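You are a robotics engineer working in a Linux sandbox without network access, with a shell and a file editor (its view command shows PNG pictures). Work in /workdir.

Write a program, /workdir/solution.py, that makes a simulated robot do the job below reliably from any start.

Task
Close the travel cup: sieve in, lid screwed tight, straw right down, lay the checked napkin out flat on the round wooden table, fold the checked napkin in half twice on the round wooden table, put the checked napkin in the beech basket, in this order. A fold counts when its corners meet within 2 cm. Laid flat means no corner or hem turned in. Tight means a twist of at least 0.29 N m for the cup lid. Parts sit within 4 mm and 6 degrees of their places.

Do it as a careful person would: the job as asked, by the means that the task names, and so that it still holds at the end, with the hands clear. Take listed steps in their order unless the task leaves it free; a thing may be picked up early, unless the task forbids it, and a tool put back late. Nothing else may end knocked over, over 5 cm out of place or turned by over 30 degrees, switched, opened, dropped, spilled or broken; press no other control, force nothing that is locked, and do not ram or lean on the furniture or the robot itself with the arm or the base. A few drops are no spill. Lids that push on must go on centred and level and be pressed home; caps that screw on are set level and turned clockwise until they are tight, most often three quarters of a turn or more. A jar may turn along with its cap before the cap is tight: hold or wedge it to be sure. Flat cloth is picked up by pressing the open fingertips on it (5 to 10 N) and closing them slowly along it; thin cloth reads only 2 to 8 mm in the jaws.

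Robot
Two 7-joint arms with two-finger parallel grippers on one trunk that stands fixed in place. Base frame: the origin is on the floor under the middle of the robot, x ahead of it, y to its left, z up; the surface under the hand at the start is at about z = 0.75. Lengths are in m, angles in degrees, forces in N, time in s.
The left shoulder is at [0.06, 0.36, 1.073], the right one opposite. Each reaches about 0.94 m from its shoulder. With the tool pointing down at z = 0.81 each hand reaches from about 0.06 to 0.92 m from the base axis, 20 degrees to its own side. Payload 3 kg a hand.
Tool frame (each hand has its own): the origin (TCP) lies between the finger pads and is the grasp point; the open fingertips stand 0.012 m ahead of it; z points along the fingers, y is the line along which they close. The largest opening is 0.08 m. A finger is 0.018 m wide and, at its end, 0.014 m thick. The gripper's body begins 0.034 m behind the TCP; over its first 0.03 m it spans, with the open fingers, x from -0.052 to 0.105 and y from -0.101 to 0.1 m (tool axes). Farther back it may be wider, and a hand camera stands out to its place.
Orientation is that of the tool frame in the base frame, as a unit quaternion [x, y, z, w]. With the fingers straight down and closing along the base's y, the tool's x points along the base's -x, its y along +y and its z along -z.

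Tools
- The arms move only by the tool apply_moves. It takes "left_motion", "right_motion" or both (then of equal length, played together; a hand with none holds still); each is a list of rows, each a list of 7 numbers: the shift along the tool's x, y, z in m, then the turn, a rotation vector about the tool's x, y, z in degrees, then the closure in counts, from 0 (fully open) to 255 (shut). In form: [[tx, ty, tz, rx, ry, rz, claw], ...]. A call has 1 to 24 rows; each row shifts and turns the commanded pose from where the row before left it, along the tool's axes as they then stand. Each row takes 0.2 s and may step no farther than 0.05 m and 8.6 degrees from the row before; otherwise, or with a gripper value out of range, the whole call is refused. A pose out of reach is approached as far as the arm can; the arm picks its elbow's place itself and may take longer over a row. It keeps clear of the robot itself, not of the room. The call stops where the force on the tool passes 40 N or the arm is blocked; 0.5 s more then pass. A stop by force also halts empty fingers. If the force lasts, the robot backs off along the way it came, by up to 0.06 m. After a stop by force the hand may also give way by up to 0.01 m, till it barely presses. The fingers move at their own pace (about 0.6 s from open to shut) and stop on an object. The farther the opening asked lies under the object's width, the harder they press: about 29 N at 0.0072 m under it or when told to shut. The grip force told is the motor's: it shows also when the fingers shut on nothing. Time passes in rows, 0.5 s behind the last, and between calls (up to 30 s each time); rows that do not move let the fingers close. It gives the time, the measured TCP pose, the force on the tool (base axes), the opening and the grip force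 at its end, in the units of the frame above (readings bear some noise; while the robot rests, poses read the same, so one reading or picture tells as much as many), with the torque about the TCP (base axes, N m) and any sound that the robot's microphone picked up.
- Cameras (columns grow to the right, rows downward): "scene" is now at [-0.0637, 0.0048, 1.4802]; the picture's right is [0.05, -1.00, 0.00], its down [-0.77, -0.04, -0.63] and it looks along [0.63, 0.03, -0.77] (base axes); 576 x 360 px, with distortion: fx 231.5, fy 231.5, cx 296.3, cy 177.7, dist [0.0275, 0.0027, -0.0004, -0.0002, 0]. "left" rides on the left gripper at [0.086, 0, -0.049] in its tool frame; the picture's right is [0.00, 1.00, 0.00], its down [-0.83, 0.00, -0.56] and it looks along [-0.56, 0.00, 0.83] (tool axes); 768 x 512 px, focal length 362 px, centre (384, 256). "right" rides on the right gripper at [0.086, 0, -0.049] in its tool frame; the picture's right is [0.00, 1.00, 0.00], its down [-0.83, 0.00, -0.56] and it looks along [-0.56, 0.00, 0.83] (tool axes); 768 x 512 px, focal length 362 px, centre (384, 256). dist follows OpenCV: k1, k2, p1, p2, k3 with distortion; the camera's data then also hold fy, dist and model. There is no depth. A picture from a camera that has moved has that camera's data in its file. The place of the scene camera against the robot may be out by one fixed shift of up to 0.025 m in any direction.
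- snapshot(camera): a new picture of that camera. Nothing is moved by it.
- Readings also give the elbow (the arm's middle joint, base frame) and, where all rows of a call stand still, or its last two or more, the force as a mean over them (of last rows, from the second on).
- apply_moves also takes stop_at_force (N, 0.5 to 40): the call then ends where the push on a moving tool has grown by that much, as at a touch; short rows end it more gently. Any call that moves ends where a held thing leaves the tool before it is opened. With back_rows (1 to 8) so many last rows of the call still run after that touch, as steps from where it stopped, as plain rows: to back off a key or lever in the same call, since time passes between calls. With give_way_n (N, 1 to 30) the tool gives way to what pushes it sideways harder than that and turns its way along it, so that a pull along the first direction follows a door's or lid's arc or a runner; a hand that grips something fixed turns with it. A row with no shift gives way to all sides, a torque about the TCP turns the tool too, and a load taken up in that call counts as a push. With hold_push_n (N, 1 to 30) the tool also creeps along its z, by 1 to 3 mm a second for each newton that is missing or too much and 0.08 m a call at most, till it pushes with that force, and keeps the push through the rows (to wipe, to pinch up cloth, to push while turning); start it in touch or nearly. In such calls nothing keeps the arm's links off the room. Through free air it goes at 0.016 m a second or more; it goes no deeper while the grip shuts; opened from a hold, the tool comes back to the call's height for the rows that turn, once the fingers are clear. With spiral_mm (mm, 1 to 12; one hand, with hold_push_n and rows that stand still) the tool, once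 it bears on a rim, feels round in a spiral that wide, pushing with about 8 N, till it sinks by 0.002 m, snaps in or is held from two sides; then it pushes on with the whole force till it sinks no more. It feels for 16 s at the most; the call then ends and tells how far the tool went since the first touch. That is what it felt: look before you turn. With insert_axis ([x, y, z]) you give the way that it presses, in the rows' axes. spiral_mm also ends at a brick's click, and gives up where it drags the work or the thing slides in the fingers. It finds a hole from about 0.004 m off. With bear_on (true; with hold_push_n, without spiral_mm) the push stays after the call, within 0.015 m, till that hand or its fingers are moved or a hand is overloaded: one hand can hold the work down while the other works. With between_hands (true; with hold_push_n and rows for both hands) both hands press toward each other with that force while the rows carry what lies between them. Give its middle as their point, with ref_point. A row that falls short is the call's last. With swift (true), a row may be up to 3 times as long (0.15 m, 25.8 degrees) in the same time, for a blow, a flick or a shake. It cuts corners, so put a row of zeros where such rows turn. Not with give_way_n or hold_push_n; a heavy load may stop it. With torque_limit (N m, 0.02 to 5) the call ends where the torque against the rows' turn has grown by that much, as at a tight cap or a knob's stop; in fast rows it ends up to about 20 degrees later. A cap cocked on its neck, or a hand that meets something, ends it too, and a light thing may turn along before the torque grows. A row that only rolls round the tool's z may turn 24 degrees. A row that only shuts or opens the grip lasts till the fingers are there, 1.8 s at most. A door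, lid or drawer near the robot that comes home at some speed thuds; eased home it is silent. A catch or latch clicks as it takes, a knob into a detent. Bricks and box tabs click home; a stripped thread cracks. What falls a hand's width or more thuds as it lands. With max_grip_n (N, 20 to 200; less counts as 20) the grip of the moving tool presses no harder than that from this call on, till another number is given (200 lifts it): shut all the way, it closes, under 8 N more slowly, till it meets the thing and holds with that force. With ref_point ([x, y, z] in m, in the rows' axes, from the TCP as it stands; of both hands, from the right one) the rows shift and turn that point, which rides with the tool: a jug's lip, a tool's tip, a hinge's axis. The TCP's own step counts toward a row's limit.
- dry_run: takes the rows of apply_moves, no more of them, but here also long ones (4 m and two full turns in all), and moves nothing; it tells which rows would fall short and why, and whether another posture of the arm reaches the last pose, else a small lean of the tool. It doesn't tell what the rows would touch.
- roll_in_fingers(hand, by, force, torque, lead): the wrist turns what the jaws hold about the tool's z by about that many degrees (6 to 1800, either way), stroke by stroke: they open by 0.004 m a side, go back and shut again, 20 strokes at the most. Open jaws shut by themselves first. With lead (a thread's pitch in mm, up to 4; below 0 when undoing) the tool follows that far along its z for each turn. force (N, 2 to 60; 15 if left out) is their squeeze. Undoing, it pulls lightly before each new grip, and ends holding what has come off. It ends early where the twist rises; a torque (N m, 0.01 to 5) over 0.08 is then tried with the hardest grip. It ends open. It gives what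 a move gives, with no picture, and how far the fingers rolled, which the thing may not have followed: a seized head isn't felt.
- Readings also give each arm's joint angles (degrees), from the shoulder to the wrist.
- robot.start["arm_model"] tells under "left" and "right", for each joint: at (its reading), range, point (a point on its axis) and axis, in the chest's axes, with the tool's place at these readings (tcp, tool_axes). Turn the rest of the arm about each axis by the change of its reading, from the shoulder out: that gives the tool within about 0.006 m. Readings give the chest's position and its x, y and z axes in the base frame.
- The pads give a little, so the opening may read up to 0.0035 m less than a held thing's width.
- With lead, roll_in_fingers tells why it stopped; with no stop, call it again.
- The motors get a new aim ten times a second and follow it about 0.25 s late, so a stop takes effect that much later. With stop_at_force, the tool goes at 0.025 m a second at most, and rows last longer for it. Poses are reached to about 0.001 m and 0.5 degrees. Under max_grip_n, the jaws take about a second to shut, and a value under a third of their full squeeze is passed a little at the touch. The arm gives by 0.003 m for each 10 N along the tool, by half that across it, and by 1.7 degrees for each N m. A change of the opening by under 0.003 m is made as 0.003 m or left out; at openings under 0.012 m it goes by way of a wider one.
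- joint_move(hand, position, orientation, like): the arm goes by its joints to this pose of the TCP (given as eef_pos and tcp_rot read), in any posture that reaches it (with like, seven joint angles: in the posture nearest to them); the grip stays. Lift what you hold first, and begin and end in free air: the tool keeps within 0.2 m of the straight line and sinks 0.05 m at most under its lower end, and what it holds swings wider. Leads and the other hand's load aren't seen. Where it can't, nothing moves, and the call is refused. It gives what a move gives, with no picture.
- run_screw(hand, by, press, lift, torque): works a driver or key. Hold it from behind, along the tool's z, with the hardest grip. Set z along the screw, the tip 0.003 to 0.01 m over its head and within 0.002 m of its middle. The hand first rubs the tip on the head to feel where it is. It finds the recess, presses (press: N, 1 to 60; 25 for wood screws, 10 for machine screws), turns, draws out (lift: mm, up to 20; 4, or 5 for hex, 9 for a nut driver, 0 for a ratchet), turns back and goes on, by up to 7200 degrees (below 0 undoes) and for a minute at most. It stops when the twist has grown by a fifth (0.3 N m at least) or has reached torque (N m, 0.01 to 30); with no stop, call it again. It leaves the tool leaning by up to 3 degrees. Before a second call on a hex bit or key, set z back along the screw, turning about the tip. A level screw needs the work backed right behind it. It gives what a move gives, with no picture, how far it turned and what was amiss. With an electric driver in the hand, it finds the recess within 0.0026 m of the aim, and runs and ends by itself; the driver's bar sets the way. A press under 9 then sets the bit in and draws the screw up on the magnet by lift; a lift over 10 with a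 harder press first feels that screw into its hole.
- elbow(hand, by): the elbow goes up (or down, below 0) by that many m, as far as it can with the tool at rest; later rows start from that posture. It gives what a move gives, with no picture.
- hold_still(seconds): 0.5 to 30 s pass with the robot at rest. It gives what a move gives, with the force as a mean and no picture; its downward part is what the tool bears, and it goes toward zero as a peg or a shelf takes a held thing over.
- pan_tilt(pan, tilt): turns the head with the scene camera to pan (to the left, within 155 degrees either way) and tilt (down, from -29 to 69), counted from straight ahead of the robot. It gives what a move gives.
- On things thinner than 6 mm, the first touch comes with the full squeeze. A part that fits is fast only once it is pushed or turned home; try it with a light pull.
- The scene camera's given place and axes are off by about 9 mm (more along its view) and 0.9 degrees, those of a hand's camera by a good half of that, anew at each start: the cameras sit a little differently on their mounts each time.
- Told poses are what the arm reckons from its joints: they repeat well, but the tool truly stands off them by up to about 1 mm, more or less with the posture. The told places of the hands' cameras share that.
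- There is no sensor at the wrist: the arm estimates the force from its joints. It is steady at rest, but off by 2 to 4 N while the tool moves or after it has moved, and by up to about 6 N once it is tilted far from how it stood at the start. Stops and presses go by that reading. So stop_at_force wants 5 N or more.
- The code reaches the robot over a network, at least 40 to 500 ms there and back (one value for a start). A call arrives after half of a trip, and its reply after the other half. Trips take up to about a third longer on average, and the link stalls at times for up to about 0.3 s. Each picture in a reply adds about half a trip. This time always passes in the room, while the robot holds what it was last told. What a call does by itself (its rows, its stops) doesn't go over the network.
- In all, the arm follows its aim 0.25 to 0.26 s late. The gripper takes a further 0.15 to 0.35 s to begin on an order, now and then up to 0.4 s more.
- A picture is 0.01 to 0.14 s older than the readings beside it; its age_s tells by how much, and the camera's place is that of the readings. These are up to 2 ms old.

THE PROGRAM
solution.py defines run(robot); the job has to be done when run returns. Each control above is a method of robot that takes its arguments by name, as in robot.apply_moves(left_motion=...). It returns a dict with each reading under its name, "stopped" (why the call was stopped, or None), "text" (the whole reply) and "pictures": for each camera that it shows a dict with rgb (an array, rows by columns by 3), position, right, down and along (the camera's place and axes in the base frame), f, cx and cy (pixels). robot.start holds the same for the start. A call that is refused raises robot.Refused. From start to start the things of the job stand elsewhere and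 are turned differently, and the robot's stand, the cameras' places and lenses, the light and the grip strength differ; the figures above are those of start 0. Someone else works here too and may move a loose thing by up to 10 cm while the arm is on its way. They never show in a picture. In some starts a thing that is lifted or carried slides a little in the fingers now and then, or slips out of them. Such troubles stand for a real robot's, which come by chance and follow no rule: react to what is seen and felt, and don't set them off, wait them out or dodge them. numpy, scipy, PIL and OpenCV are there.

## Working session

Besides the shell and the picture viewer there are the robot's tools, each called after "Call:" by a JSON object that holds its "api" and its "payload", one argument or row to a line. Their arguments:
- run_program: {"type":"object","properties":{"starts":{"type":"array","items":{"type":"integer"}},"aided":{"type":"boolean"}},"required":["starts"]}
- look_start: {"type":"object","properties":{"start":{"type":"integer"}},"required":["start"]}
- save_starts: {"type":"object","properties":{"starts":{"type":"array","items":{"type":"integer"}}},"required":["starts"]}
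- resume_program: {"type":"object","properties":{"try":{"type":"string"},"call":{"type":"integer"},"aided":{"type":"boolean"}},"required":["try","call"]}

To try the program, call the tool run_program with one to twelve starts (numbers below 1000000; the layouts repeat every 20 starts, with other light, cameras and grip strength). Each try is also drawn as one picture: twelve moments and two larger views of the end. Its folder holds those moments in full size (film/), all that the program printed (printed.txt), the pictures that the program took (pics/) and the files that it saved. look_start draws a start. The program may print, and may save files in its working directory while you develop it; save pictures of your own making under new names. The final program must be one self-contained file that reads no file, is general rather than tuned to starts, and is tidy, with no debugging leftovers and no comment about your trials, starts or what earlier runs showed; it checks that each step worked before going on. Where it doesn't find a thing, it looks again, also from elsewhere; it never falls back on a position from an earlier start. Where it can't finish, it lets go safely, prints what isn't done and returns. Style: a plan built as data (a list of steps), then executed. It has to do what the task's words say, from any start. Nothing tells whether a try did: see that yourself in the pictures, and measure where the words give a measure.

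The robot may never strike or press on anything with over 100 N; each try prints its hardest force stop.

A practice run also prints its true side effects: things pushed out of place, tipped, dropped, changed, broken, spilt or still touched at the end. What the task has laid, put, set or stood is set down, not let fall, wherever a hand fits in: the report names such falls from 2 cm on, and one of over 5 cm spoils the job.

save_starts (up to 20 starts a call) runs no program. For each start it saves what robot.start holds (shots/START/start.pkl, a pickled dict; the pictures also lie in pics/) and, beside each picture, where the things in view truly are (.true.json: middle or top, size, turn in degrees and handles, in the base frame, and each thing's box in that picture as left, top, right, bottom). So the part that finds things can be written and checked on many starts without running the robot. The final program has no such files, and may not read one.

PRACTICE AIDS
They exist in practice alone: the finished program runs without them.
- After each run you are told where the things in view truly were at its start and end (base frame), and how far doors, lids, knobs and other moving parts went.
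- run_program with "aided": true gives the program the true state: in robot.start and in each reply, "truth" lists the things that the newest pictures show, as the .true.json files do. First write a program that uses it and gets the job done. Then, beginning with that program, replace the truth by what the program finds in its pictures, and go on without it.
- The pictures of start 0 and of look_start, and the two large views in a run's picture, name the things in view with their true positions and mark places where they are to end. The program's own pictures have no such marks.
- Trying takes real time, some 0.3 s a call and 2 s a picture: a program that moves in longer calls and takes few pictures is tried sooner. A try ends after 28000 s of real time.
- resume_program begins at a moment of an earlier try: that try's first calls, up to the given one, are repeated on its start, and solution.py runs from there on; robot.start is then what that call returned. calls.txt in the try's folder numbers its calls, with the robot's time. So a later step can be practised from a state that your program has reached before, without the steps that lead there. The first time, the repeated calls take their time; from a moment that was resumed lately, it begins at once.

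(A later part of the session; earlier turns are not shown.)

```bash
cd /workdir; cat src/h_cloth.py
```

```text
# ---------------------------------------------------------------- the napkin's steps

TOUCH = TABLE + 0.016
HELD = TABLE + 0.028
HALF = NAPKIN / 2


def square_outline(long, wide):
    corners = rectangle(long, wide, 0.001)
    return np.vstack([corners[::8], hull(corners, corners[:, :2], 40)[0]])


def best_choice(cost, bounds):
    return differential_evolution(cost, bounds, popsize=8, maxiter=40, tol=0, atol=3e-5, polish=False, seed=0).x


def side_by_side(middle, z, azimuth, half, pitch=0.0, splay=0.0, **more):
    """Waypoints for both hands, abreast of each other, with their cameras outward and their wrists apart."""
    forward, left = unit(azimuth), unit(azimuth + 90)
    return {hand: dict(to=at(middle + SIDE[hand] * half * left, z), azimuth=azimuth + 90 * SIDE[hand],
                       lean=pitch * forward - SIDE[hand] * splay * left, **more) for hand in HANDS}


def by_hand(*stages):
    """Turn stages that give each hand a waypoint into a list of waypoints for each hand."""
    return {hand: [stage[hand] for stage in stages] for hand in stages[0]}


class NapkinWork:
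    """Flattens, folds and stows the napkin.

    The work is done in a lane: the free square of the table that lies nearest to the robot.
    """

    CORNER_INSET, CORNER_SPAN = 0.013, 0.04
    PINCH_INSET, PINCH_SPAN, PINCH_PUSH = 0.011, 0.06, 12
    END_INSET, END_SPAN, END_PUSH, END_TILT = 0.015, 0.078, 14, 1.5
    FLAP, CARRY = 0.075, 0.055
    STACK_SPAN, STACK_PUSH, STACK_TILT = 0.075, 12, 2
    TURN = -1

    def __init__(self, arms, scene):
        self.arms, self.scene = arms, scene
        self.centre, self.azimuth, self.fold_azimuth, self.seen, self.white = None, 0.0, 0.0, None, {}

    # -- looking

    def lane(self, along, across=0.0, z=TABLE):
        return at(self.centre + along * unit(self.azimuth) + across * unit(self.azimuth + 90), z)

    def choose_lane(self):
        square, near = square_outline(NAPKIN, NAPKIN), self.scene.napkin_place

        def cost(choice):
            gap = self.scene.free(placed(square, np.r_[choice[:2], 0, 0, 0, choice[2]])).min()
            return -min(gap, 0.012) + 0.02 * length(choice[:2]) + 1e-4 * abs(choice[2])

        choice = best_choice(cost, [(near[0] - 0.15, near[0] + 0.15), (near[1] - 0.2, near[1] + 0.2), (-20, 20)])
        self.centre, self.azimuth = at(choice, TABLE), choice[2]

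    def napkin_in(self, view, z=TABLE + 0.001):
        return Napkin(view, self.scene.napkin_place, self.scene.bodies().values(), z)

    def look(self, target=None, distance=0.42, z=TABLE + 0.001):
        """Look down on the whole napkin with the right hand, from elsewhere if the first view misses some of it."""
        target = self.lane(0) if target is None else at(target, TABLE)
        self.keep_left_clear()
        self.seen = None
        for farther in (0.0, 0.05, 0.12):
            sight = looking_at(target, distance + farther, self.azimuth + 180, 24, 10)
            view = self.scene.view_from("right", dict(sight, jaws=OPEN))
            for name in ("tray", "basket", "lid"):
                self.scene.watch(view, name)
            try:
                self.seen = self.napkin_in(view, z)
            except Failed:
                continue
            target = self.scene.napkin_place = self.seen.middle
            if self.seen.whole:
                break
        if self.seen is None:
            raise Failed("the napkin is not to be seen")
        return self.seen

    def keep_left_clear(self):
        rest = self.lane(-0.15, 0.41, 1.0)
        if self.arms.place("left")[1] < rest[1] - 0.02:
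            self.scene.travel("left", dict(to=rest, azimuth=90, lean=LEVEL, jaws=OPEN))

    # -- handling

    def land(self, spots, push=8):
        """Set the fingertips down on their spots."""
        for hand, spot in spots.items():
            self.scene.travel(hand, dict(spot, z=TABLE + 0.085))
        self.arms.move({hand: [dict(z=spot["to"][2] + 0.02), dict(z=spot["to"][2], rows=2)]
                        for hand, spot in spots.items()})
        self.arms.feel({hand: [dict(rows=4)] for hand in spots}, hold_push_n=push)

    def slide(self, spot, azimuth, jaws, *way):
        """Draw the cloth over the table under the right hand's fingertips."""
        self.land({"right": dict(to=at(spot, TOUCH), azimuth=azimuth, lean=LEVEL, jaws=jaws)})
        self.arms.go("right", *way, dict(rows=1), step=0.012, turn=4, hold_push_n=8.5)
        self.arms.go("right", dict(z=TABLE + 0.07))

    def take_up(self, spots, closing, push):
        """Land, close the jaws along the cloth and lift it a little; `closing` gives a hand's next waypoints."""
        arms = self.arms
        self.land(spots)
        for _ in range(4):
            if not arms.feel({hand: closing(hand) for hand in spots}, hold_push_n=push, max_grip_n=20):
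                break
        arms.each(spots, dict(z=HELD, lean=LEVEL), dict(rows=2), max_grip_n=200)
        self.check_grip(spots)

    def check_grip(self, hands=HANDS):
        if not all(0.0008 < self.arms.width(hand) < 0.007 for hand in hands):
            raise Failed("the cloth is not in the jaws")

    def scoop(self, hems, inward, span, push=12, tilt=2, z=TOUCH, sides=SIDE):
        """Take hems: one finger pins the cloth while the other comes from the bare table and gathers it."""
        def closing(hand):
            left = max(self.arms.width(hand) - 0.013, 0)
            gather = dict(jaws=0.013 if left else 0, by=left / 2 * inward, rows=1 + int(left / 0.0045))
            return [gather, dict(jaws=0, by=0.004 * inward * (self.arms.width(hand) > 0.005)), dict(rows=2)]

        spots = {}
        for hand, hem in hems.items():
            spot = reaching(hand, at(hem + (span / 2 - 0.003) * inward, z), heading(inward) + 90 * sides[hand],
                            np.cross(inward, UP), 0.004)
            spots[hand] = dict(spot, lean=spot["lean"] + tilt * inward, jaws=span)
        self.take_up(spots, closing, push)

    def between_hands(self):
        """The middle between the hands, the direction square to their line, and half their spacing."""
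        left, right = map(self.arms.place, HANDS)
        return (left + right) / 2, heading(left - right) - 90, length(left - right) / 2

    def carrying(self, keys, step, hinged=False):
        """Waypoints for both hands through keys of (middle, height, azimuth, half spacing), leaning as reach asks."""
        keys = np.array([np.r_[middle[:2], rest] for middle, *rest in keys])
        ways = {hand: [] for hand in HANDS}
        for before, after in zip(keys, keys[1:]):
            count = 1 + int((length((after - before)[:3]) + 0.003 * abs(after - before)[3]) / step)
            for key in np.linspace(before, after, count + 1)[1:]:
                for hand, pose in side_by_side(at(key), *key[2:]).items():
                    ways[hand].append(reaching(hand, pose["to"], pose["azimuth"], unit(key[3]) if hinged else None))
        return ways

    def carry(self, *keys, step=0.025, hinged=False):
        self.arms.move(self.carrying(keys, step, hinged), step=1.5 * step)
        self.check_grip()

    def lift_off(self):
        self.arms.move({hand: [dict(by=0.05 * UP), dict(by=0.09 * UP + 0.04 * unit(self.azimuth + 120 * SIDE[hand]))]
                        for hand in HANDS})

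    # -- laying it out flat

    def open_corner(self, napkin, hand, partner=None):
        """The open corner that suits a hand best; with a partner, one that shares a hem with it."""
        corners = [corner for corner in napkin.corners() if corner.doubt < 0.45
                   and (partner is None or (corner.white_hems - partner.white_hems) % 2)]
        if not corners:
            raise Failed("no corner of the napkin lies open")
        return min(corners, key=lambda corner: length(corner.tip - self.lane(-HALF, SIDE[hand] * HALF)) + corner.doubt / 3)

    def draw_out(self, napkin):
        """Draw a corner out of the heap, to where the left hand can take it."""
        corner, toward = self.open_corner(napkin, "left"), unit(self.azimuth + 105)
        spot = corner.tip + 0.028 * unit(corner.inward)
        least = 0.11 if napkin.area < 0.6 * NAPKIN ** 2 else 0.0
        way = next((way for way in np.arange(least, 0.3, 0.005) if spare_reach(
            "left", dict(to=spot + way * toward + 0.01 * UP, azimuth=60, lean=LEVEL)) > 0.012), least)
        if way:
            self.slide(spot, corner.inward - 90, 0.012, dict(by=way * toward))
        return bool(way)

    def take_corner(self, hand, corner):
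        inward = corner.inward + 45 * SIDE[hand]
        self.scoop({hand: corner.tip + self.CORNER_INSET * unit(inward - 90 * SIDE[hand])}, unit(inward), self.CORNER_SPAN)

    def drape(self):
        """Lift the held hem till the napkin hangs free, then lay it down from its far hem toward the robot."""
        arms, azimuth, half = self.arms, self.azimuth, HALF - self.CORNER_INSET
        middle, start, now = self.between_hands()
        top = (self.lane(-0.06), TABLE + 0.37, azimuth)
        self.carry((middle, HELD, start, now), (middle, TABLE + 0.05, start, min(now, half - 0.012)),
                   (self.lane(-0.07), TABLE + 0.17, azimuth, half - 0.012), (*top, half - 0.012), step=0.03)
        arms.feel(self.carrying([(*top, half - 0.012), (*top, half + 0.002)], 0.025), stop_at_force=5)
        half, far = self.between_hands()[2] - 0.002, 0.17
        while spare_reach("left", reaching("left", self.lane(far, half, TABLE + 0.31), 90)) < 0.003:
            far -= 0.005
        curve = [(self.lane(far - back), TABLE + height, azimuth, half) for back, height in (
            (0, 0.335), (0.003, 0.30), (0.135, 0.195), (0.24, 0.095), (0.298, 0.05), (0.313, 0.035))]
        self.carry((*top, half), curve[0], step=0.03)
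        arms.each(HANDS, dict(rows=3))
        self.carry(*curve)
        arms.each(HANDS, dict(jaws=0.06, by=-0.025 * unit(azimuth), rows=5), dict(rows=1), dict(z=TABLE + 0.06), step=0.01)
        self.lift_off()

    def flatten(self):
        self.choose_lane()
        napkin = self.look()
        if self.draw_out(napkin):
            napkin = self.look()
        first = self.open_corner(napkin, "left")
        near = self.open_corner(napkin, "right", first).tip
        self.scene.travel("right", dict(to=self.lane(-0.02, -0.2, 1.0), azimuth=self.azimuth + 230))
        self.take_corner("left", first)
        view = self.scene.view_from("right", looking_at(at(near, TABLE), 0.30, self.azimuth + 230, 20, 8))
        self.take_corner("right", self.open_corner(self.napkin_in(view), "right", first))
        self.drape()
        far_left, far_right = self.look().quad(self.azimuth)[:2]
        far, forward = (far_left + far_right) / 2, unit(self.azimuth)
        pull = self.lane(HALF) - far
        pull += max(0.02 - pull @ forward, 0) * forward
        skew = wrap(heading(far_left - far_right) - 90 - self.azimuth)
        self.slide(far - 0.03 * forward, self.azimuth + 180, OPEN, dict(by=at(pull), turn=-skew, rows=2))

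    def is_flat(self):
        napkin = self.look()
        tips = np.array([corner.tip for corner in napkin.corners() if corner.doubt < 0.6]).reshape(-1, 3)
        quad = napkin.quad(self.azimuth)
        sharp = all(length(tips - corner).min(initial=1) < 0.015 for corner in quad)
        return sharp and napkin.checks >= 98 and length(quad - np.roll(quad, 1, 0)).min() > NAPKIN - 0.015

    # -- the first fold

    def midline_spots(self, napkin):
        """Where the hands pinch the two ends of the line that halves the napkin."""
        far_left, far_right, near_right, near_left = napkin.quad(self.azimuth)
        left, back = normed(far_left + near_left - far_right - near_right), normed(near_left - far_left)
        self.white = {"far": napkin.has_white_hem(-back), "left": napkin.has_white_hem(left)}
        ends = {}
        for hand, far, near in (("left", far_left, near_left), ("right", far_right, near_right)):
            outward, along = SIDE[hand] * left, normed(near - far)
            end = napkin.edge((far + near) / 2 - 0.04 * outward, outward)
            ends[hand] = end + napkin.seam(end, along, -outward, self.white["far"]) * along
        left = normed(ends["left"] - ends["right"])
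        return {hand: dict(to=at(end - self.PINCH_INSET * SIDE[hand] * left, TOUCH + 0.001),
                           azimuth=heading(SIDE[hand] * left), lean=LEVEL, jaws=self.PINCH_SPAN)
                for hand, end in ends.items()}

    def margin(self, stages, obstacles):
        """The least room, in reach and from the things about, that the hands have at these waypoints."""
        return min(min(spare_reach(hand, pose), clearance(obstacles, pose))
                   for stage in stages for hand, pose in stage.items())

    def tent_curve(self, along, across, skew):
        """The keys by which the napkin, hanging from its midline, is laid down that far from the usual place."""
        azimuth, hang = self.azimuth + skew, HALF - self.PINCH_SPAN / 2 + 0.012
        end = self.lane(along - hang - 0.01, across)
        slope = [(height + 0.02, height) for height in np.linspace(hang, 0.045, 6)]
        return [(end + ahead * unit(azimuth), TABLE + height, azimuth)
                for ahead, height in [(hang + 0.02, hang + 0.025), *slope, (0.01, 0.03), (0, 0.022)]]

    def tent_cost(self, along, across, skew, obstacles):
        curve = self.tent_curve(along, across, skew)
        end, _, azimuth = curve[-1]
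        stages = [{hand: dict(reaching(hand, pose["to"], pose["azimuth"], unit(azimuth)), jaws=0)
                   for hand, pose in side_by_side(*key, HALF - self.PINCH_INSET).items()} for key in curve]
        pitches = np.array([pose["lean"] @ unit(azimuth) for stage in stages for pose in stage.values()])
        strip = placed(square_outline(HALF, NAPKIN), np.r_[end + 0.055 * unit(azimuth), 0, 0, azimuth])
        gap = min(self.margin(stages, obstacles), self.scene.free(strip, 0.015).min())
        return (-min(gap, 0.008) + 0.01 * (abs(along) + abs(across))
                + 1e-4 * (abs(skew) + 0.5 * pitches.max() - 2 * min(pitches.min() + 8, 0)))

    def fold_once(self):
        """Lift the napkin by its midline, so that both halves hang alike, and lay it down toward the robot."""
        arms, forward, obstacles = self.arms, unit(self.azimuth), self.scene.obstacles()
        spots = self.midline_spots(self.seen)
        back = max(np.arange(0, 0.1, 0.005), key=lambda back: min(0.005, self.margin(
            [{hand: dict(spot, to=spot["to"] - back * forward) for hand, spot in spots.items()}], obstacles)) - back / 30)
        if back:
            spot = self.seen.quad(self.azimuth)[2:].mean(0) + 0.03 * forward
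            while min(spare_reach("right", dict(to=at(spot - back * forward, TOUCH), azimuth=180, lean=LEVEL)),
                      self.scene.free(spot - back * forward)) < 0.005:
                spot += 0.005 * forward
            self.slide(spot, self.azimuth + 180, OPEN, dict(by=-back * forward, rows=2))
            spots = self.midline_spots(self.look())
        curve = self.tent_curve(*best_choice(lambda choice: self.tent_cost(*choice, obstacles),
                                             [(-0.03, 0.06), (-0.03, 0.03), (-12, 12)]))
        self.take_up(dict(reversed(spots.items())), lambda hand: [dict(jaws=0), dict(rows=2)], self.PINCH_PUSH)
        middle, start, half = self.between_hands()
        curve, half = [(*key, half - 0.0005) for key in curve], half - 0.0005
        forward = unit(curve[0][2])
        self.carry((middle, HELD, start, half), (middle, curve[0][1], start, half), curve[0], step=0.02, hinged=True)
        arms.each(HANDS, dict(rows=3))
        self.carry(*curve, step=0.015, hinged=True)
        arms.each(HANDS, dict(jaws=0.03, by=-0.013 * forward - 0.001 * UP, rows=3),
                  dict(by=-self.PINCH_SPAN / 3 * forward + 0.003 * UP, rows=2), dict(z=TABLE + 0.05), step=0.012)
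        self.lift_off()

    def is_folded_once(self):
        napkin = self.look(self.lane(-0.08), 0.34)
        far, right, _, left = length((quad := napkin.quad(self.azimuth)) - np.roll(quad, -1, 0))
        return far < NAPKIN + 0.022 and max(left, right) < HALF + 0.016 and 45 <= napkin.checks

    # -- the second fold

    def fold_stages(self, near, azimuth, drag):
        """The hands' waypoints that matter when the strip's end at `near` is scooped, drawn back and carried over."""
        forward, half = unit(azimuth), HALF / 2 + 0.002 - self.END_INSET
        goal = near + (NAPKIN - drag - self.FLAP) * forward
        stages = [(near + 0.036 * forward, TOUCH, 0, 0, OPEN), (near + (self.FLAP - drag) * forward, HELD, -6, 6, 0),
                  (near + (self.FLAP - drag + self.CARRY) * forward, HELD + self.CARRY, 0, 6, 0),
                  (goal - self.CARRY * forward, TOUCH + self.CARRY, 0, 6, 0), (goal - 0.026 * forward, TOUCH, 10, 3, 0),
                  (goal + 0.01 * forward, TOUCH, 4, 3, OPEN), (goal + 0.045 * forward, TOUCH, 4, 3, OPEN)]
        return [side_by_side(place, z, azimuth, half, pitch, splay, jaws=jaws) for place, z, pitch, splay, jaws in stages]

    def fold_cost(self, middle, azimuth, drag, obstacles):
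        forward = unit(azimuth)
        strip = placed(square_outline(NAPKIN + 0.01, HALF + 0.005), np.r_[middle, 0, 0, azimuth])
        packet = placed(square_outline(HALF + 0.01, HALF + 0.01), np.r_[middle + (HALF / 2 - drag) * forward, 0, 0, azimuth])
        gap = min(self.scene.free(np.vstack([strip, packet])).min(),
                  self.margin(self.fold_stages(middle - HALF * forward, azimuth, drag), obstacles))
        return -min(gap, 0.012) + 0.01 * drag + 1e-4 * abs(azimuth - self.azimuth)

    def turn_strip(self, napkin):
        """Turn the strip end on to the robot and slide it to where both hands can fold it."""
        obstacles = self.scene.obstacles()
        obstacles = obstacles[length((obstacles - self.centre)[:, :2]) < 0.3]
        along, across, skew, _ = best_choice(
            lambda c: self.fold_cost(self.lane(c[0], c[1]), self.azimuth + c[2], c[3], obstacles),
            [(-0.04, 0.06), (-0.09, 0.09), (-12, 12), (0, 0.2)])
        quad, strip = napkin.quad(self.azimuth), square_outline(HALF + 0.005, NAPKIN + 0.01)
        start, now = quad.mean(0), heading(quad[0] + quad[3] - quad[1] - quad[2]) - 90
        turn, way = self.azimuth + skew + 90 * self.TURN - now, []
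        for share in np.linspace(0, 1, 10)[1:]:
            straight = start + share * (self.lane(along, across) - start)
            places = grid(straight, 0.06 * (share < 1), 0.004).reshape(-1, 3)
            gaps = self.scene.free(places[:, None] + placed(strip, [0, 0, 0, 0, 0, now + share * turn]), 0.02).min(1)
            way.append(dict(to=places[(np.minimum(gaps, 0.012) - 0.1 * length(places - straight)).argmax(), :2], turn=turn / 9))
        self.fold_azimuth = self.azimuth + skew
        self.slide(start, now + 270 - 90 * self.TURN, OPEN, *way)

    def fold_twice(self):
        """Take the strip's near end by both corners and lay it on the far end."""
        arms = self.arms
        self.turn_strip(self.seen)
        napkin = self.look()
        far_left, far_right, near_right, near_left = quad = napkin.quad(self.fold_azimuth)
        azimuth = self.fold_azimuth = heading(far_left + far_right - near_left - near_right)
        forward, left, obstacles = unit(azimuth), unit(azimuth + 90), self.scene.obstacles()
        drag = min(np.arange(0, 0.2, 0.004), key=lambda drag: self.fold_cost(quad.mean(0), azimuth, drag, obstacles))
        hems, far = {}, {}
        for hand, near_corner, far_corner in (("right", near_right, far_right), ("left", near_left, far_left)):
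            outward = SIDE[hand] * left
            side = napkin.edge(near_corner + 0.04 * (forward - outward), outward, 0.035)
            hems[hand] = napkin.edge(side - self.END_INSET * outward, -forward)
            far[hand] = far_corner - drag * forward
        self.scoop(hems, forward, self.END_SPAN, self.END_PUSH, self.END_TILT, TOUCH + 0.001)
        middle, start, half = self.between_hands()
        middle, half = middle - drag * forward, half - 0.0005

        def goal():
            """The middle between the hands, and their azimuth, that lay the held corners on the far ones."""
            middle = (far["left"] + far["right"]) / 2 - self.FLAP * forward
            stack = "right" if self.TURN < 0 else "left"
            wanted = (far[stack] @ left - SIDE[stack] * (self.END_INSET + half)) - middle @ left
            return middle + wanted * left, azimuth + np.clip(wrap(heading(far["left"] - far["right"]) - 90 - azimuth), -6, 6)

        place, end = goal()
        arms.move(by_hand(side_by_side(middle + 0.7 * drag * forward, HELD, start, half, 0, 5),
                          side_by_side(middle, HELD, start, half, -6, 6),
                          side_by_side(middle + 0.01 * forward, HELD + 0.007, start, half, -6, 6),
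                          side_by_side(middle + self.CARRY * forward, HELD + self.CARRY, start, half, 0, 6),
                          side_by_side(place - self.CARRY * forward, TOUCH + self.CARRY, end, half, 0, 6),
                          side_by_side(place - 0.028 * forward, TOUCH + 0.03, end, half, 4, 4),
                          {hand: dict(rows=2) for hand in HANDS}), step=0.015)
        self.check_grip()
        for hand in HANDS:
            tip = self.napkin_in(self.scene.view(hand), TABLE + 0.003).tip(far[hand], unit(azimuth + 45 * SIDE[hand]))
            far[hand] = far[hand] if tip is None else tip
        place, end = goal()
        self.lay_flap(place, end, half)

    def lay_flap(self, place, azimuth, half):
        """Pin the held end down, and spread the gathered hem out ahead of the pinning finger, twice over."""
        arms, forward = self.arms, unit(azimuth)

        def hands(along, z, pitch, **more):
            return side_by_side(place + along * forward, z, azimuth, half, pitch, 3, **more)

        arms.move(by_hand(hands(-0.001, TOUCH + 0.005, 4), hands(0, TOUCH + 0.003, 4, rows=2)), step=0.015)
        arms.feel({hand: [dict(rows=4)] for hand in HANDS}, hold_push_n=6)
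        arms.feel({hand: [dict(jaws=OPEN, by=0.039 * forward, rows=8), dict(rows=2)] for hand in HANDS}, hold_push_n=6)
        arms.move(by_hand(hands(0.037, TOUCH + 0.009, 4, rows=2, jaws=OPEN), hands(0.03, TOUCH + 0.06, 4),
                          hands(-0.026, TOUCH + 0.06, 10, jaws=0.004), hands(-0.026, TOUCH + 0.003, 10, rows=4)), step=0.015)
        arms.feel({hand: [dict(rows=4)] for hand in HANDS}, hold_push_n=6)
        arms.feel({hand: [dict(jaws=OPEN, by=0.038 * forward + 0.001 * UP, lean=pose["lean"], rows=10), dict(rows=2)]
                   for hand, pose in hands(0, 0, 4).items()}, hold_push_n=6)
        arms.each(HANDS, dict(by=0.04 * UP, rows=3))
        self.lift_off()

    def is_folded_twice(self):
        napkin = self.look(self.arms.place("right") + 0.1 * unit(self.azimuth + 90), 0.32, TABLE + 0.003)
        quad = napkin.quad(self.fold_azimuth)
        return length(quad - np.roll(quad, 1, 0)).max() < HALF + 0.025 and napkin.checks >= 22

    # -- into the basket

    def stow(self):
        """Take the packet by its four corners together and lay it along a diagonal of the basket."""
        arms, scene, napkin = self.arms, self.scene, self.seen
        quad = napkin.quad(self.fold_azimuth)
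        stack = 1 if self.TURN < 0 else 0
        inward = normed(quad[stack + 2] - quad[stack])
        tip = quad[stack] + ((napkin.outline - quad[stack]) @ inward).min() * inward
        sight = looking_at(scene.place("basket"), 0.36, self.azimuth + 180, 24, 10)
        if not scene.refind([scene.view_from("right", sight)], "basket"):
            raise Failed("the basket is not to be seen")
        basket, hang = scene.place("basket"), HALF * np.sqrt(2) - self.STACK_SPAN + 0.004
        top, near = TOUCH + hang, self.STACK_SPAN - 0.135
        side = min((1, -1), key=lambda side: abs(wrap(heading(inward) + 90 * side - 270)))

        def laying(azimuth):
            return [reaching("right", at(basket + along * unit(azimuth), z), azimuth + 90 * side)
                    for along, z in ((0.125, top + 0.055), (0.125, top), (near + 0.025, TABLE + 0.055), (near, TABLE + 0.035))]

        azimuth = min(scene.poses["basket"][5] + np.arange(45, 360, 90), key=lambda azimuth: abs(
            wrap(azimuth - heading(inward))) + 15 * length(laying(azimuth)[-1]["lean"]))
        self.scoop({"right": tip}, inward, self.STACK_SPAN, self.STACK_PUSH, self.STACK_TILT, TOUCH + 0.002, {"right": side})
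        arms.go("right", dict(by=0.5 * hang * inward, z=top + 0.05), dict(rows=3), step=0.02)
        way = laying(azimuth)
        arms.go("right", way[0], dict(rows=4), *way[1:], step=0.015, turn=5)
        self.check_grip(["right"])
        arms.go("right", dict(jaws=0.06, by=-0.027 * unit(azimuth), rows=6), dict(rows=2), dict(z=TABLE + 0.1))
        self.stow_azimuth, self.stow_side = azimuth, side

    def is_stowed(self):
        self.scene.napkin_place = self.scene.place("basket")
        view = self.scene.view_from("right", looking_at(self.scene.place("basket"), 0.33, self.azimuth + 180, 24, 10))
        return True


    def let_go(self):
        """Set down whatever cloth the hands hold, open them and raise them."""
        arms = self.arms
        for hand in HANDS:
            if 0.0008 < arms.width(hand) < 0.02 and arms.aim[hand][2] > HELD + 0.03:
                arms.feel({hand: [dict(z=HELD + 0.03)]}, stop_at_force=10)
        arms.feel({hand: [dict(jaws=0.05), dict(rows=3), dict(z=max(arms.aim[hand][2], 0.88))] for hand in HANDS})
```

```bash
cd /workdir; cat src/d_napkin.py src/f_scene.py src/y_plan.py src/z_practice.py
```

```text
# ---------------------------------------------------------------- the napkin

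NAPKIN = 0.33
CHECK = NAPKIN / 10
STRIPE = 0.0112

Corner = namedtuple("Corner", "tip inward white_hems doubt")


class Napkin:
    """The napkin as one view shows it: its outline at height z, counter-clockwise in 1 mm steps."""

    def __init__(self, view, near, others=(), z=TABLE + 0.001):
        self.view, self.z = view, z
        ground = grid(at(near, z), 0.35, 0.001)
        pixels = view.pixels(ground)
        free = view.shows(pixels, others).astype(np.uint8)
        checks = cv2.morphologyEx(free & (view.read(green, pixels) > 0.035), cv2.MORPH_OPEN, np.ones((3, 3)))
        if checks.sum() < 1500:
            raise Failed("the napkin is not in view")
        away, tone = cv2.distanceTransform(1 - checks, cv2.DIST_L2, 5), view.read(pale, pixels)
        wood = np.median(tone[(free > 0) & (away > 18) & (away < 40)])
        cloth = ndimage.binary_fill_holes((free > 0) & (away < 17) & (tone > wood + 0.035))
        labels, count = ndimage.label(cv2.morphologyEx(cloth.astype(np.uint8), cv2.MORPH_OPEN, np.ones((2, 2))))
        cloth = labels == 1 + np.argmax(ndimage.sum(checks, labels, range(1, count + 1)))
        rim = max(cv2.findContours(cloth.astype(np.uint8), cv2.RETR_EXTERNAL, cv2.CHAIN_APPROX_NONE)[0], key=len)
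        rim = ndimage.gaussian_filter1d(ground[rim[:, 0, 1], rim[:, 0, 0]], 1.0, axis=0, mode="wrap")
        run = np.r_[0, np.cumsum(length(np.diff(rim, axis=0)))]
        self.outline = np.stack([np.interp(np.arange(0, run[-1], 0.001), run, column) for column in rim.T], 1)
        self.normals = np.cross(normed(np.roll(self.outline, -6, 0) - np.roll(self.outline, 6, 0)), UP)
        self.area, self.middle = cloth.sum() * 1e-6, ground[cloth].mean(0)
        self.whole = view.shows(view.pixels(self.middle + 1.03 * (self.outline - self.middle))).all()
        self.green_level = 0.45 * np.median(view.read(green, pixels)[cloth & (checks > 0)])
        labels, count = ndimage.label(ndimage.binary_erosion(cloth & self.is_green(ground), iterations=2))
        sizes = np.bincount(labels.ravel())[1:]
        self.checks = int(np.sum((sizes > 130) & (sizes < 650)))

    def is_green(self, points):
        return self.view.read(green, self.view.pixels(points)) > self.green_level

    def corners(self):
        """The napkin's own corners that lie open: square, sharp, and with the checks running along their hems."""
        outline, found = self.outline, []
        ahead, behind = np.roll(outline, -15, 0) - outline, np.roll(outline, 15, 0) - outline
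        angles = (heading(behind.T) - heading(ahead.T)) % 360
        for i in np.nonzero((angles == ndimage.minimum_filter1d(angles, 31, mode="wrap")) & (angles < 130))[0]:
            hems = [outline[(i + way * np.arange(4, 26)) % len(outline)] for way in (1, -1)]
            ways = [np.linalg.svd(hem - hem.mean(0))[2][0] for hem in hems]
            ways = [way * np.sign(way @ (hem.mean(0) - outline[i])) for way, hem in zip(ways, hems)]
            back = np.linalg.lstsq(np.stack([ways[0], -ways[1]], 1), hems[1].mean(0) - hems[0].mean(0), rcond=None)[0]
            tip = hems[0].mean(0) + back[0] * ways[0]
            s, t = np.meshgrid(*[np.arange(0.003, 0.029, 0.001)] * 2)
            seen = self.is_green(tip + s[..., None] * ways[0] + t[..., None] * ways[1])
            bands = {True: lambda d: d > STRIPE, False: lambda d: d < CHECK - STRIPE}
            wrong, white = min((np.mean(seen != (bands[a](s) & bands[b](t))), a + b) for a in bands for b in bands)
            doubt = wrong + abs(ways[0] @ ways[1] - 0.08) / 2 + 30 * length(outline - tip).min()
            found.append(Corner(tip, heading(ways[0] + ways[1]), white, doubt))
        return sorted(found, key=lambda corner: corner.doubt)

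    def has_white_hem(self, outward):
        """Whether the hem that faces this way is the white one, rather than the hem opposite."""
        shares = [self.is_green(self.outline[self.normals @ way > 0.9] - 0.005 * way).mean() for way in (outward, -outward)]
        return shares[0] < shares[1]

    def seam(self, point, along, across, from_white, middle=0.0):
        """How far along from a point, near `middle`, the pattern starts anew as at a white hem or as at a green one."""
        s, t = np.meshgrid(np.arange(middle - CHECK, middle + CHECK, 0.0005), np.arange(0.003, 0.034, 0.001))
        white = ~self.is_green(point + s[..., None] * along + t[..., None] * across)
        stripe = np.angle(np.sum(white * np.exp(2j * np.pi * s / CHECK))) / (2 * np.pi) * CHECK
        return wrap(stripe + (-0.5 if from_white else 0.5) * STRIPE, middle, CHECK)

    def edge(self, point, outward, band=0.008):
        """The outline's farthest place from `point` in a direction."""
        offsets = self.outline - point
        near = (np.abs(offsets @ np.cross(UP, outward)) < band) & (offsets @ outward > 0)
        if not near.any():
            raise Failed("the napkin does not lie where it should")
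        return at(point + np.percentile(offsets[near] @ outward, 75) * outward, self.z)

    def tip(self, near, outward, within=0.04):
        """The outline's outermost point near a place, or None where it cannot be seen."""
        points = self.outline[length((self.outline - near)[:, :2]) < within]
        if not len(points):
            return None
        tip = points[(points @ outward).argmax()]
        clear = self.view.shows(self.view.pixels(tip + circles((0.004, 0.0), count=8))).all()
        return tip if clear and length((tip - near)[:2]) < within - 0.003 else None

    def quad(self, azimuth):
        """Where the four sides meet: far left, far right, near right and near left, looking along the azimuth."""
        box = cv2.minAreaRect((self.outline[:, :2] * 1000).astype(np.float32))
        forward, lines = wrap(box[2], azimuth, 90), []
        for side in range(4):
            outward, along = unit(forward + 90 - 90 * side), unit(forward - 90 * side)
            out, run = self.outline @ outward, self.outline @ along
            keep = (self.normals @ outward > 0.85) & (out > out.max() - 0.04)
            if keep.sum() < 40:
                raise Failed("the napkin has no straight sides")
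            slope, offset = np.polyfit(run[keep], out[keep], 1)
            lines.append(np.r_[(outward - slope * along)[:2], offset])
        pairs = np.array([[lines[side], lines[(side + 1) % 4]] for side in range(4)])
        return np.array([at(np.linalg.solve(pair[:, :2], pair[:, 2]), self.z) for pair in pairs])


# ---------------------------------------------------------------- the scene

class Scene:
    """What the robot knows of the things on the table, and how it gets about between them and looks at them."""

    def __init__(self, arms):
        self.arms = arms
        self.mounts = {hand: np.zeros(6) for hand in HANDS}
        self.poses = {}
        self.in_cup = ["cup"]
        self.napkin_place = None

    def place(self, name):
        return self.poses[name][:3].copy()

    def view(self, hand):
        picture = self.arms.robot.snapshot(camera=hand)["pictures"][hand]
        return View(picture, self.mounts[hand], self.arms.bodies(hand)[-4:])

    def view_from(self, hand, waypoint):
        self.travel(hand, within_reach(hand, waypoint), dict(rows=2))
        return self.view(hand)

    def bodies(self):
        """The rigid things as convex bodies."""
        solids = {"cup": circles((0.031, 0.02), (0.028, -CUP_HEIGHT), count=18),
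                  "sieve": circles((0.027, 0.0), (0.027, -SIEVE_HEIGHT), count=18),
                  "lid": circles((0.008, LID_HEIGHT - LID_SKIRT), (0.031, 0.0), (0.031, -LID_SKIRT), count=18),
                  "straw": circles((0.004, 0.0), (0.004, -STRAW_LENGTH), count=4),
                  "block": circles((0.018, 0.0), (0.018, -0.04), count=8),
                  "tray": SHAPES["tray"].points * [1.01, 1.01, 1],
                  "basket": SHAPES["basket"].points * [1.015, 1.015, 1]}
        return {name: placed(solid, self.poses[name]) for name, solid in solids.items() if name in self.poses}

    def obstacles(self, *but):
        """Points spread over the rigid things, leaving out those named."""
        points = [np.array([[0.0, 0.0, -1.0]])]
        for name, body in self.bodies().items():
            if name in TURNS and name not in but:
                rim = body[body[:, 2] > body[:, 2].max() - 0.001]
                points.append(hull(rim, rim[:, :2], 80)[0])
            elif name not in but:
                ring = len(body) // (3 if name == "lid" else 2)
                levels = int(np.ptp(body[:, 2]) / 0.012) + 2
                top, bottom = body[-2 * ring:-ring], body[-ring:]
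                points += [body, *np.linspace(top, bottom, levels), *np.linspace(top, top.mean(0), 3)]
        return np.vstack(points)

    def free(self, points, overhang=0.0):
        """How far the points of the table's top lie from the tray, the basket and the table's edge."""
        gaps = [TABLE_RADIUS - 0.012 + overhang - length((points - self.place("table"))[..., :2])]
        for name in ("tray", "basket"):
            pose, half = self.poses[name], SHAPES[name].points[:, :2].max(0)
            beyond = np.abs((points - pose[:3]) @ np.stack([unit(pose[5]), unit(pose[5] + 90)], 1)) - half + 0.01
            gaps.append(box_distance(beyond) - 0.01)
        return np.min(gaps, 0)

    def travel(self, hand, waypoint, *then, **options):
        """Take an empty hand to a waypoint: up as far as the things in the way ask, across, and down."""
        arms = self.arms
        other = arms.bodies(HANDS[hand == "left"]).reshape(-1, 3)
        points, start = np.vstack([self.obstacles(), other]), arms.aim[hand]
        goal = arms.waypoint(arms.advanced(hand, start, waypoint))
        for height in (0.84, 0.90, 0.98, 1.05):
            way = [dict(z=max(start[2], height)), dict(goal, z=max(goal["to"][2], height))]
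            across = [aim for aim in arms.paths({hand: way}, 0.02, 5)[hand] if aim[2] > min(way[0]["z"], way[1]["z"]) - 1e-6]
            if min(clearance(points, arms.waypoint(aim)) for aim in across) > 0.02:
                break
        arms.go(hand, *way, goal, *then, **options)

    def first_glance(self):
        """Rough places of the cup and the napkin from the head's camera."""
        for attempt, pan in enumerate((None, 0, -30, 30)):
            if attempt:
                self.arms.move({hand: [dict(PARK[hand], to=(0.4, 0.5 * SIDE[hand], 1.15))] for hand in HANDS})
                self.arms.state = self.arms.robot.pan_tilt(pan=pan, tilt=50)
            view = View(self.arms.robot.snapshot(camera="scene")["pictures"]["scene"])
            cup, napkin = blob(view, teal, 0.06, TABLE + 0.06), blob(view, green, 0.05, TABLE + 0.015)
            if cup is not None and napkin is not None:
                return cup, napkin
        raise Failed("the cup or the napkin is not to be seen")

    def calibrated_views(self, hand, sights):
        """Look from all these places and learn from the pictures how the hand's camera sits."""
        self.mounts[hand] = np.zeros(6)
        views = [self.view_from(hand, dict(sight, jaws=OPEN)) for sight in sights]
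        pads = self.arms.place(hand) + PAD_PLACES @ self.arms.axes(hand).T
        self.mounts[hand], features = calibrate(views[::-1], pads)
        if features < 100:
            raise Failed(f"the {hand} camera finds too little to go by")
        return [View(view.picture, self.mounts[hand], view.fingers) for view in views]

    def survey(self):
        cup, napkin = self.first_glance()
        cup, napkin, between = at(cup, TABLE + 0.05), at(napkin, TABLE), at(0.7 * cup + 0.3 * napkin, TABLE + 0.04)
        self.napkin_place, self.poses = napkin, {}
        self.travel("left", PARK["left"])
        views = self.calibrated_views("right", [
            looking_at(between, 0.32, 120), looking_at(cup, 0.31, 190, -15), looking_at(between, 0.36, 200, 20),
            looking_at(cup, 0.32, 270), looking_at(between, 0.33, 345, -10), looking_at(napkin, 0.36, 300),
            looking_at(napkin + (0.05, -0.08, 0), 0.42, 180, 24)])
        self.travel("right", PARK["right"])
        self.calibrated_views("left", [
            looking_at(cup, 0.33, 170, 0), looking_at(cup, 0.31, 125, -25), looking_at(cup, 0.32, 90, -10),
            looking_at(cup, 0.38, 55, -15), looking_at(cup + (0, 0.06, 0), 0.33, 10, -5)])
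        self.travel("left", PARK["left"])
        for name in STANDING:
            found = find(views, name, *((napkin, 0.5) if name in ("basket", "table") else (cup, 0.2)))
            if found.support.max() >= 0.55:
                self.note(name, found.pose)

    def is_known(self):
        return all(name in self.poses for name in STANDING)

    def note(self, name, pose):
        """Record where a thing is, and with it whatever it holds or is held by."""
        self.poses[name] = pose
        if name in self.in_cup:
            for part in self.in_cup:
                self.poses[part][:2] = pose[:2]
        elif name == "straw":
            self.poses["block"] = np.r_[at(pose, TRAY_FLOOR + 0.04), 0, 0, 0]

    def refind(self, views, name, reach=0.12, needed=0.55):
        """Bring a thing's pose up to date; returns whether the views show it."""
        found = find(views, name, self.place(name), reach, self.place(name)[2])
        if found.support.min() >= needed:
            self.note(name, found.pose)
        return found.support.min() >= needed

    def watch(self, view, name):
        """Look for a thing anew if the view shows its place and it no longer stands there."""
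        pose, shape = self.poses[name], SHAPES[name]
        if view.shows(view.pixels(placed(shape.points, pose))).mean() > 0.6:
            if fit([view], shape, pose, [0.001, 0.001, 0, 0, 0, 0.3], (3, 2)).support[0] < 0.4:
                self.refind([view], name, needed=0.6)


# ---------------------------------------------------------------- the plan

# After a failure the hands let go and the plan goes on at the step named in `back_to`, or at the same one.
Step = namedtuple("Step", "name do check let_go tries back_to", defaults=(None,))


def make_plan(scene, cup, napkin):
    flat = "lay the napkin out flat"
    return [
        Step("find the things", scene.survey, scene.is_known, lambda: None, 3),
        Step("put the sieve in", partial(cup.seat, "sieve"), partial(cup.is_seated, "sieve"), cup.let_go, 6),
        Step("set the lid on", partial(cup.seat, "lid"), partial(cup.is_seated, "lid"), cup.let_go, 6),
        Step("screw the lid tight", cup.screw_lid, cup.is_lid_tight, cup.let_go, 5),
        Step("put the straw right down", cup.insert_straw, cup.is_straw_down, cup.let_go, 6),
        Step(flat, napkin.flatten, napkin.is_flat, napkin.let_go, 6),
        Step("fold the napkin once", napkin.fold_once, napkin.is_folded_once, napkin.let_go, 3, flat),
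        Step("fold the napkin twice", napkin.fold_twice, napkin.is_folded_twice, napkin.let_go, 3, flat),
        Step("put the napkin in the basket", napkin.stow, napkin.is_stowed, napkin.let_go, 3),
    ]


def execute(plan, troubles):
    """Work through the plan; returns the names of the steps that are not done."""
    names, failures, index = [step.name for step in plan], Counter(), 0
    while index < len(plan):
        step = plan[index]
        try:
            step.do()
            if not step.check():
                raise Failed("it does not look right")
            index += 1
        except troubles as trouble:
            print(f"Could not {step.name}: {trouble}")
            with suppress(*troubles):
                step.let_go()
            failures[step.name] += 1
            if failures[step.name] == step.tries:
                break
            index = names.index(step.back_to or step.name)
    return names[index:]


def run(robot):
    arms = Arms(robot)
    scene = Scene(arms)
    undone = execute(make_plan(scene, CupWork(arms, scene), NapkinWork(arms, scene)), (Failed, robot.Refused))
    print("Not done: " + "; ".join(undone) if undone else "The job is done.")

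# ================= practice only =================
import json, pickle, sys, traceback, builtins, time, os
IDS={0.5548: 0, 0.4359: 1, 0.5278: 2, 0.5493: 3, 0.6294: 4, 0.6533: 5, 0.5137: 6, 0.5022: 7, 0.591: 8, 0.509: 9, 0.5123: 10, 0.4705: 11, 0.6115: 12, 0.5555: 13, 0.5399: 14, 0.5135: 15, 0.5473: 16, 0.5563: 17, 0.5921: 18, 0.606: 19}
SHIFT={**dict.fromkeys((0,2,3,6,8,14,16),(0,0)),1:(.05,.1),7:(.05,.1),4:(0,.05),11:(0,.05),5:(.05,-.05),**dict.fromkeys((9,12,13,17,18,19),(.05,.05)),10:(-.1,.1),15:(.1,0)}
def log(*a):
    with open('log.txt','a') as f: builtins.print(*a,file=f)
def say(*a): builtins.print(*a,end='; '); log('SAY',*a)
def mm(v): return str(np.round(np.array(v,float)*1000).astype(int).tolist()).replace(' ','')
def spread(T): return int(round(1000*max(np.linalg.norm(a-c) for a in T for c in T)))
class Spy:
    def __init__(s,robot,sid,calls=0):
        s.r=robot; s.start=robot.start; s.Refused=robot.Refused; s.n=calls; s.O=np.r_[SHIFT[sid],0]; s.things={}; s.last=robot.start; s.T=None; s.cup=True
    def where(s):
        return '<'.join([f.name for f in traceback.extract_stack()[::-1] if f.name not in('where','call','snapshot','feel','move','go','each','view','view_from','<dictcomp>','carry','do','check','execute','<listcomp>','<lambda>','run','practise','<module>')][:3])
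    def snapshot(s,camera):
        r=s.r.snapshot(camera=camera); s.n+=1; w=s.where()
        for x in r.get('truth',[]): s.things[x['name'].split()[-1]]=x
        x=next((x for x in r.get('truth',[]) if x['name']=='checked napkin'),None)
        if x: s.T=np.array(x['own_corners'])-s.O
        cupwork=[f"{k}{mm(np.array(y['centre'])-s.O)}"+(f"t{y['tilt']}" if y['tilt'] else '') for y in r.get('truth',[]) if (k:=y['name'].split()[-1]) in('cup','sieve','lid','straw')] if s.cup else []
        log(f'#{s.n} PIC {camera} {w}',*(cupwork if s.cup else (mm(s.T),x['lies_open'],x['top_z']) if x else ()))
        with open('snaps.jsonl','a') as f: f.write(json.dumps(dict(cam=camera,tag=w,call=s.n,truth=r.get('truth',[]),t=s.last['time'],pos=list(map(float,r['pictures'][camera]['position'])),**{k:s.last[k] for k in s.last if k.endswith(('eef_pos','tcp_rot','width'))}),default=lambda a:np.array(a).tolist())+'\n')
        return r
    def __getattr__(s,name):
        def call(**k):
            L=s.last=getattr(s.r,name)(**k); s.n+=1
            out=[f"{h[0]}{mm(L[h+'_eef_pos']-s.O)} F{np.round(L[h+'_force']).astype(int).tolist()} T{L[h+'_ft_torque'][2]} w{L[h+'_width']} g{L[h+'_grasp_force']:.0f} q{np.round(L[h+'_joint angles']).astype(int).tolist()}".replace(', ',',') for h in HANDS if h+'_motion' in k or k.get('hand')==h]
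            extra=[l[:200] for l in L['text'].split('\n') if not l.startswith(('left_','right_','left joints','right joints','time','chest','head','truth','stop'))]
            log(f"#{s.n} t{L['time']:.0f} {s.where()}",*out,(L['stopped'] or '').split('; the commanded')[0][:160],*extra)
            return L
        return call
def report(spy,name):
    T=spy.T; x=spy.things.get('napkin')
    if T is None: return
    if 'flat' in name: say('FLAT',x['lies_open'],mm(T.mean(0)[:2]))
    if 'once' in name: say('F1',mm([(T[3]-T[0])[:2],(T[2]-T[1])[:2]]))
    if 'twice' in name or 'basket' in name: say('F2' if 'twice' in name else 'IN',spread(T),mm(T-T[3])[1:-9],x['top_z'],mm(T[3][:2]))
def practise(robot,tweak=None,resume=None,lenient=True,skip=()):
    """tweak(plan,spy,arms,scene,cup,napkin,sid) -> plan; resume: state file"""
    global print
    st=pickle.load(open(resume,'rb')) if resume else None
    sid=st['sid'] if st else IDS.get(robot.start['left_eef_pos'][0],0)
    spy=Spy(robot,sid,st['n'] if st else 0); arms=Arms(spy); scene=Scene(arms); napkin=NapkinWork(arms,scene); cup=CupWork(arms,scene); print=say
    if st:
        arms.aim=st['aim']; scene.__dict__.update(st['scene']); napkin.__dict__.update(st['napkin']); cup.__dict__.update(st['cup'])
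    plan=[s for s in make_plan(scene,cup,napkin) if not any(k in s.name for k in skip)]
    if tweak: plan=tweak(plan,spy,arms,scene,cup,napkin,sid)
    keep=lambda o:{k:v for k,v in o.__dict__.items() if k not in('arms','scene','seen') and not k.isupper()}
    def wrapped(step):
        cloth='napkin' in step.name; key=next((k for k in('sieve','tight','lid','straw','flat','once','twice','pat','basket') if k in step.name),step.name.split()[0])
        def do():
            pickle.dump(dict(sid=sid,n=spy.n,aim=arms.aim,scene=keep(scene),napkin=keep(napkin),cup=keep(cup)),open(f"state_{key}_{spy.n}.pkl",'wb')); log('STEP',step.name,spy.n); spy.cup=not cloth
            try: step.do()
            except Failed: log(traceback.format_exc(-4)); raise
        def check():
            ok=step.check(); report(spy,step.name)
            if key=='tight': say('twist',round(cup.twist,2))
            if not ok and cloth and lenient: say('CHECK SAYS NO')
            return ok or (cloth and lenient)
        return step._replace(do=do,check=check,tries=(1 if cloth else 3) if lenient else step.tries)
    say(sid)
    for part in ([[s for s in plan if ('napkin' in s.name)==c] for c in(False,True)] if lenient else [plan]):
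        try: say('undone',len(execute([wrapped(s) for s in part],(Failed,robot.Refused))),'t',round(spy.last['time'])); cup.park_left()
        except Exception as e: log(traceback.format_exc()); say('CRASH',repr(e)[:100])
```

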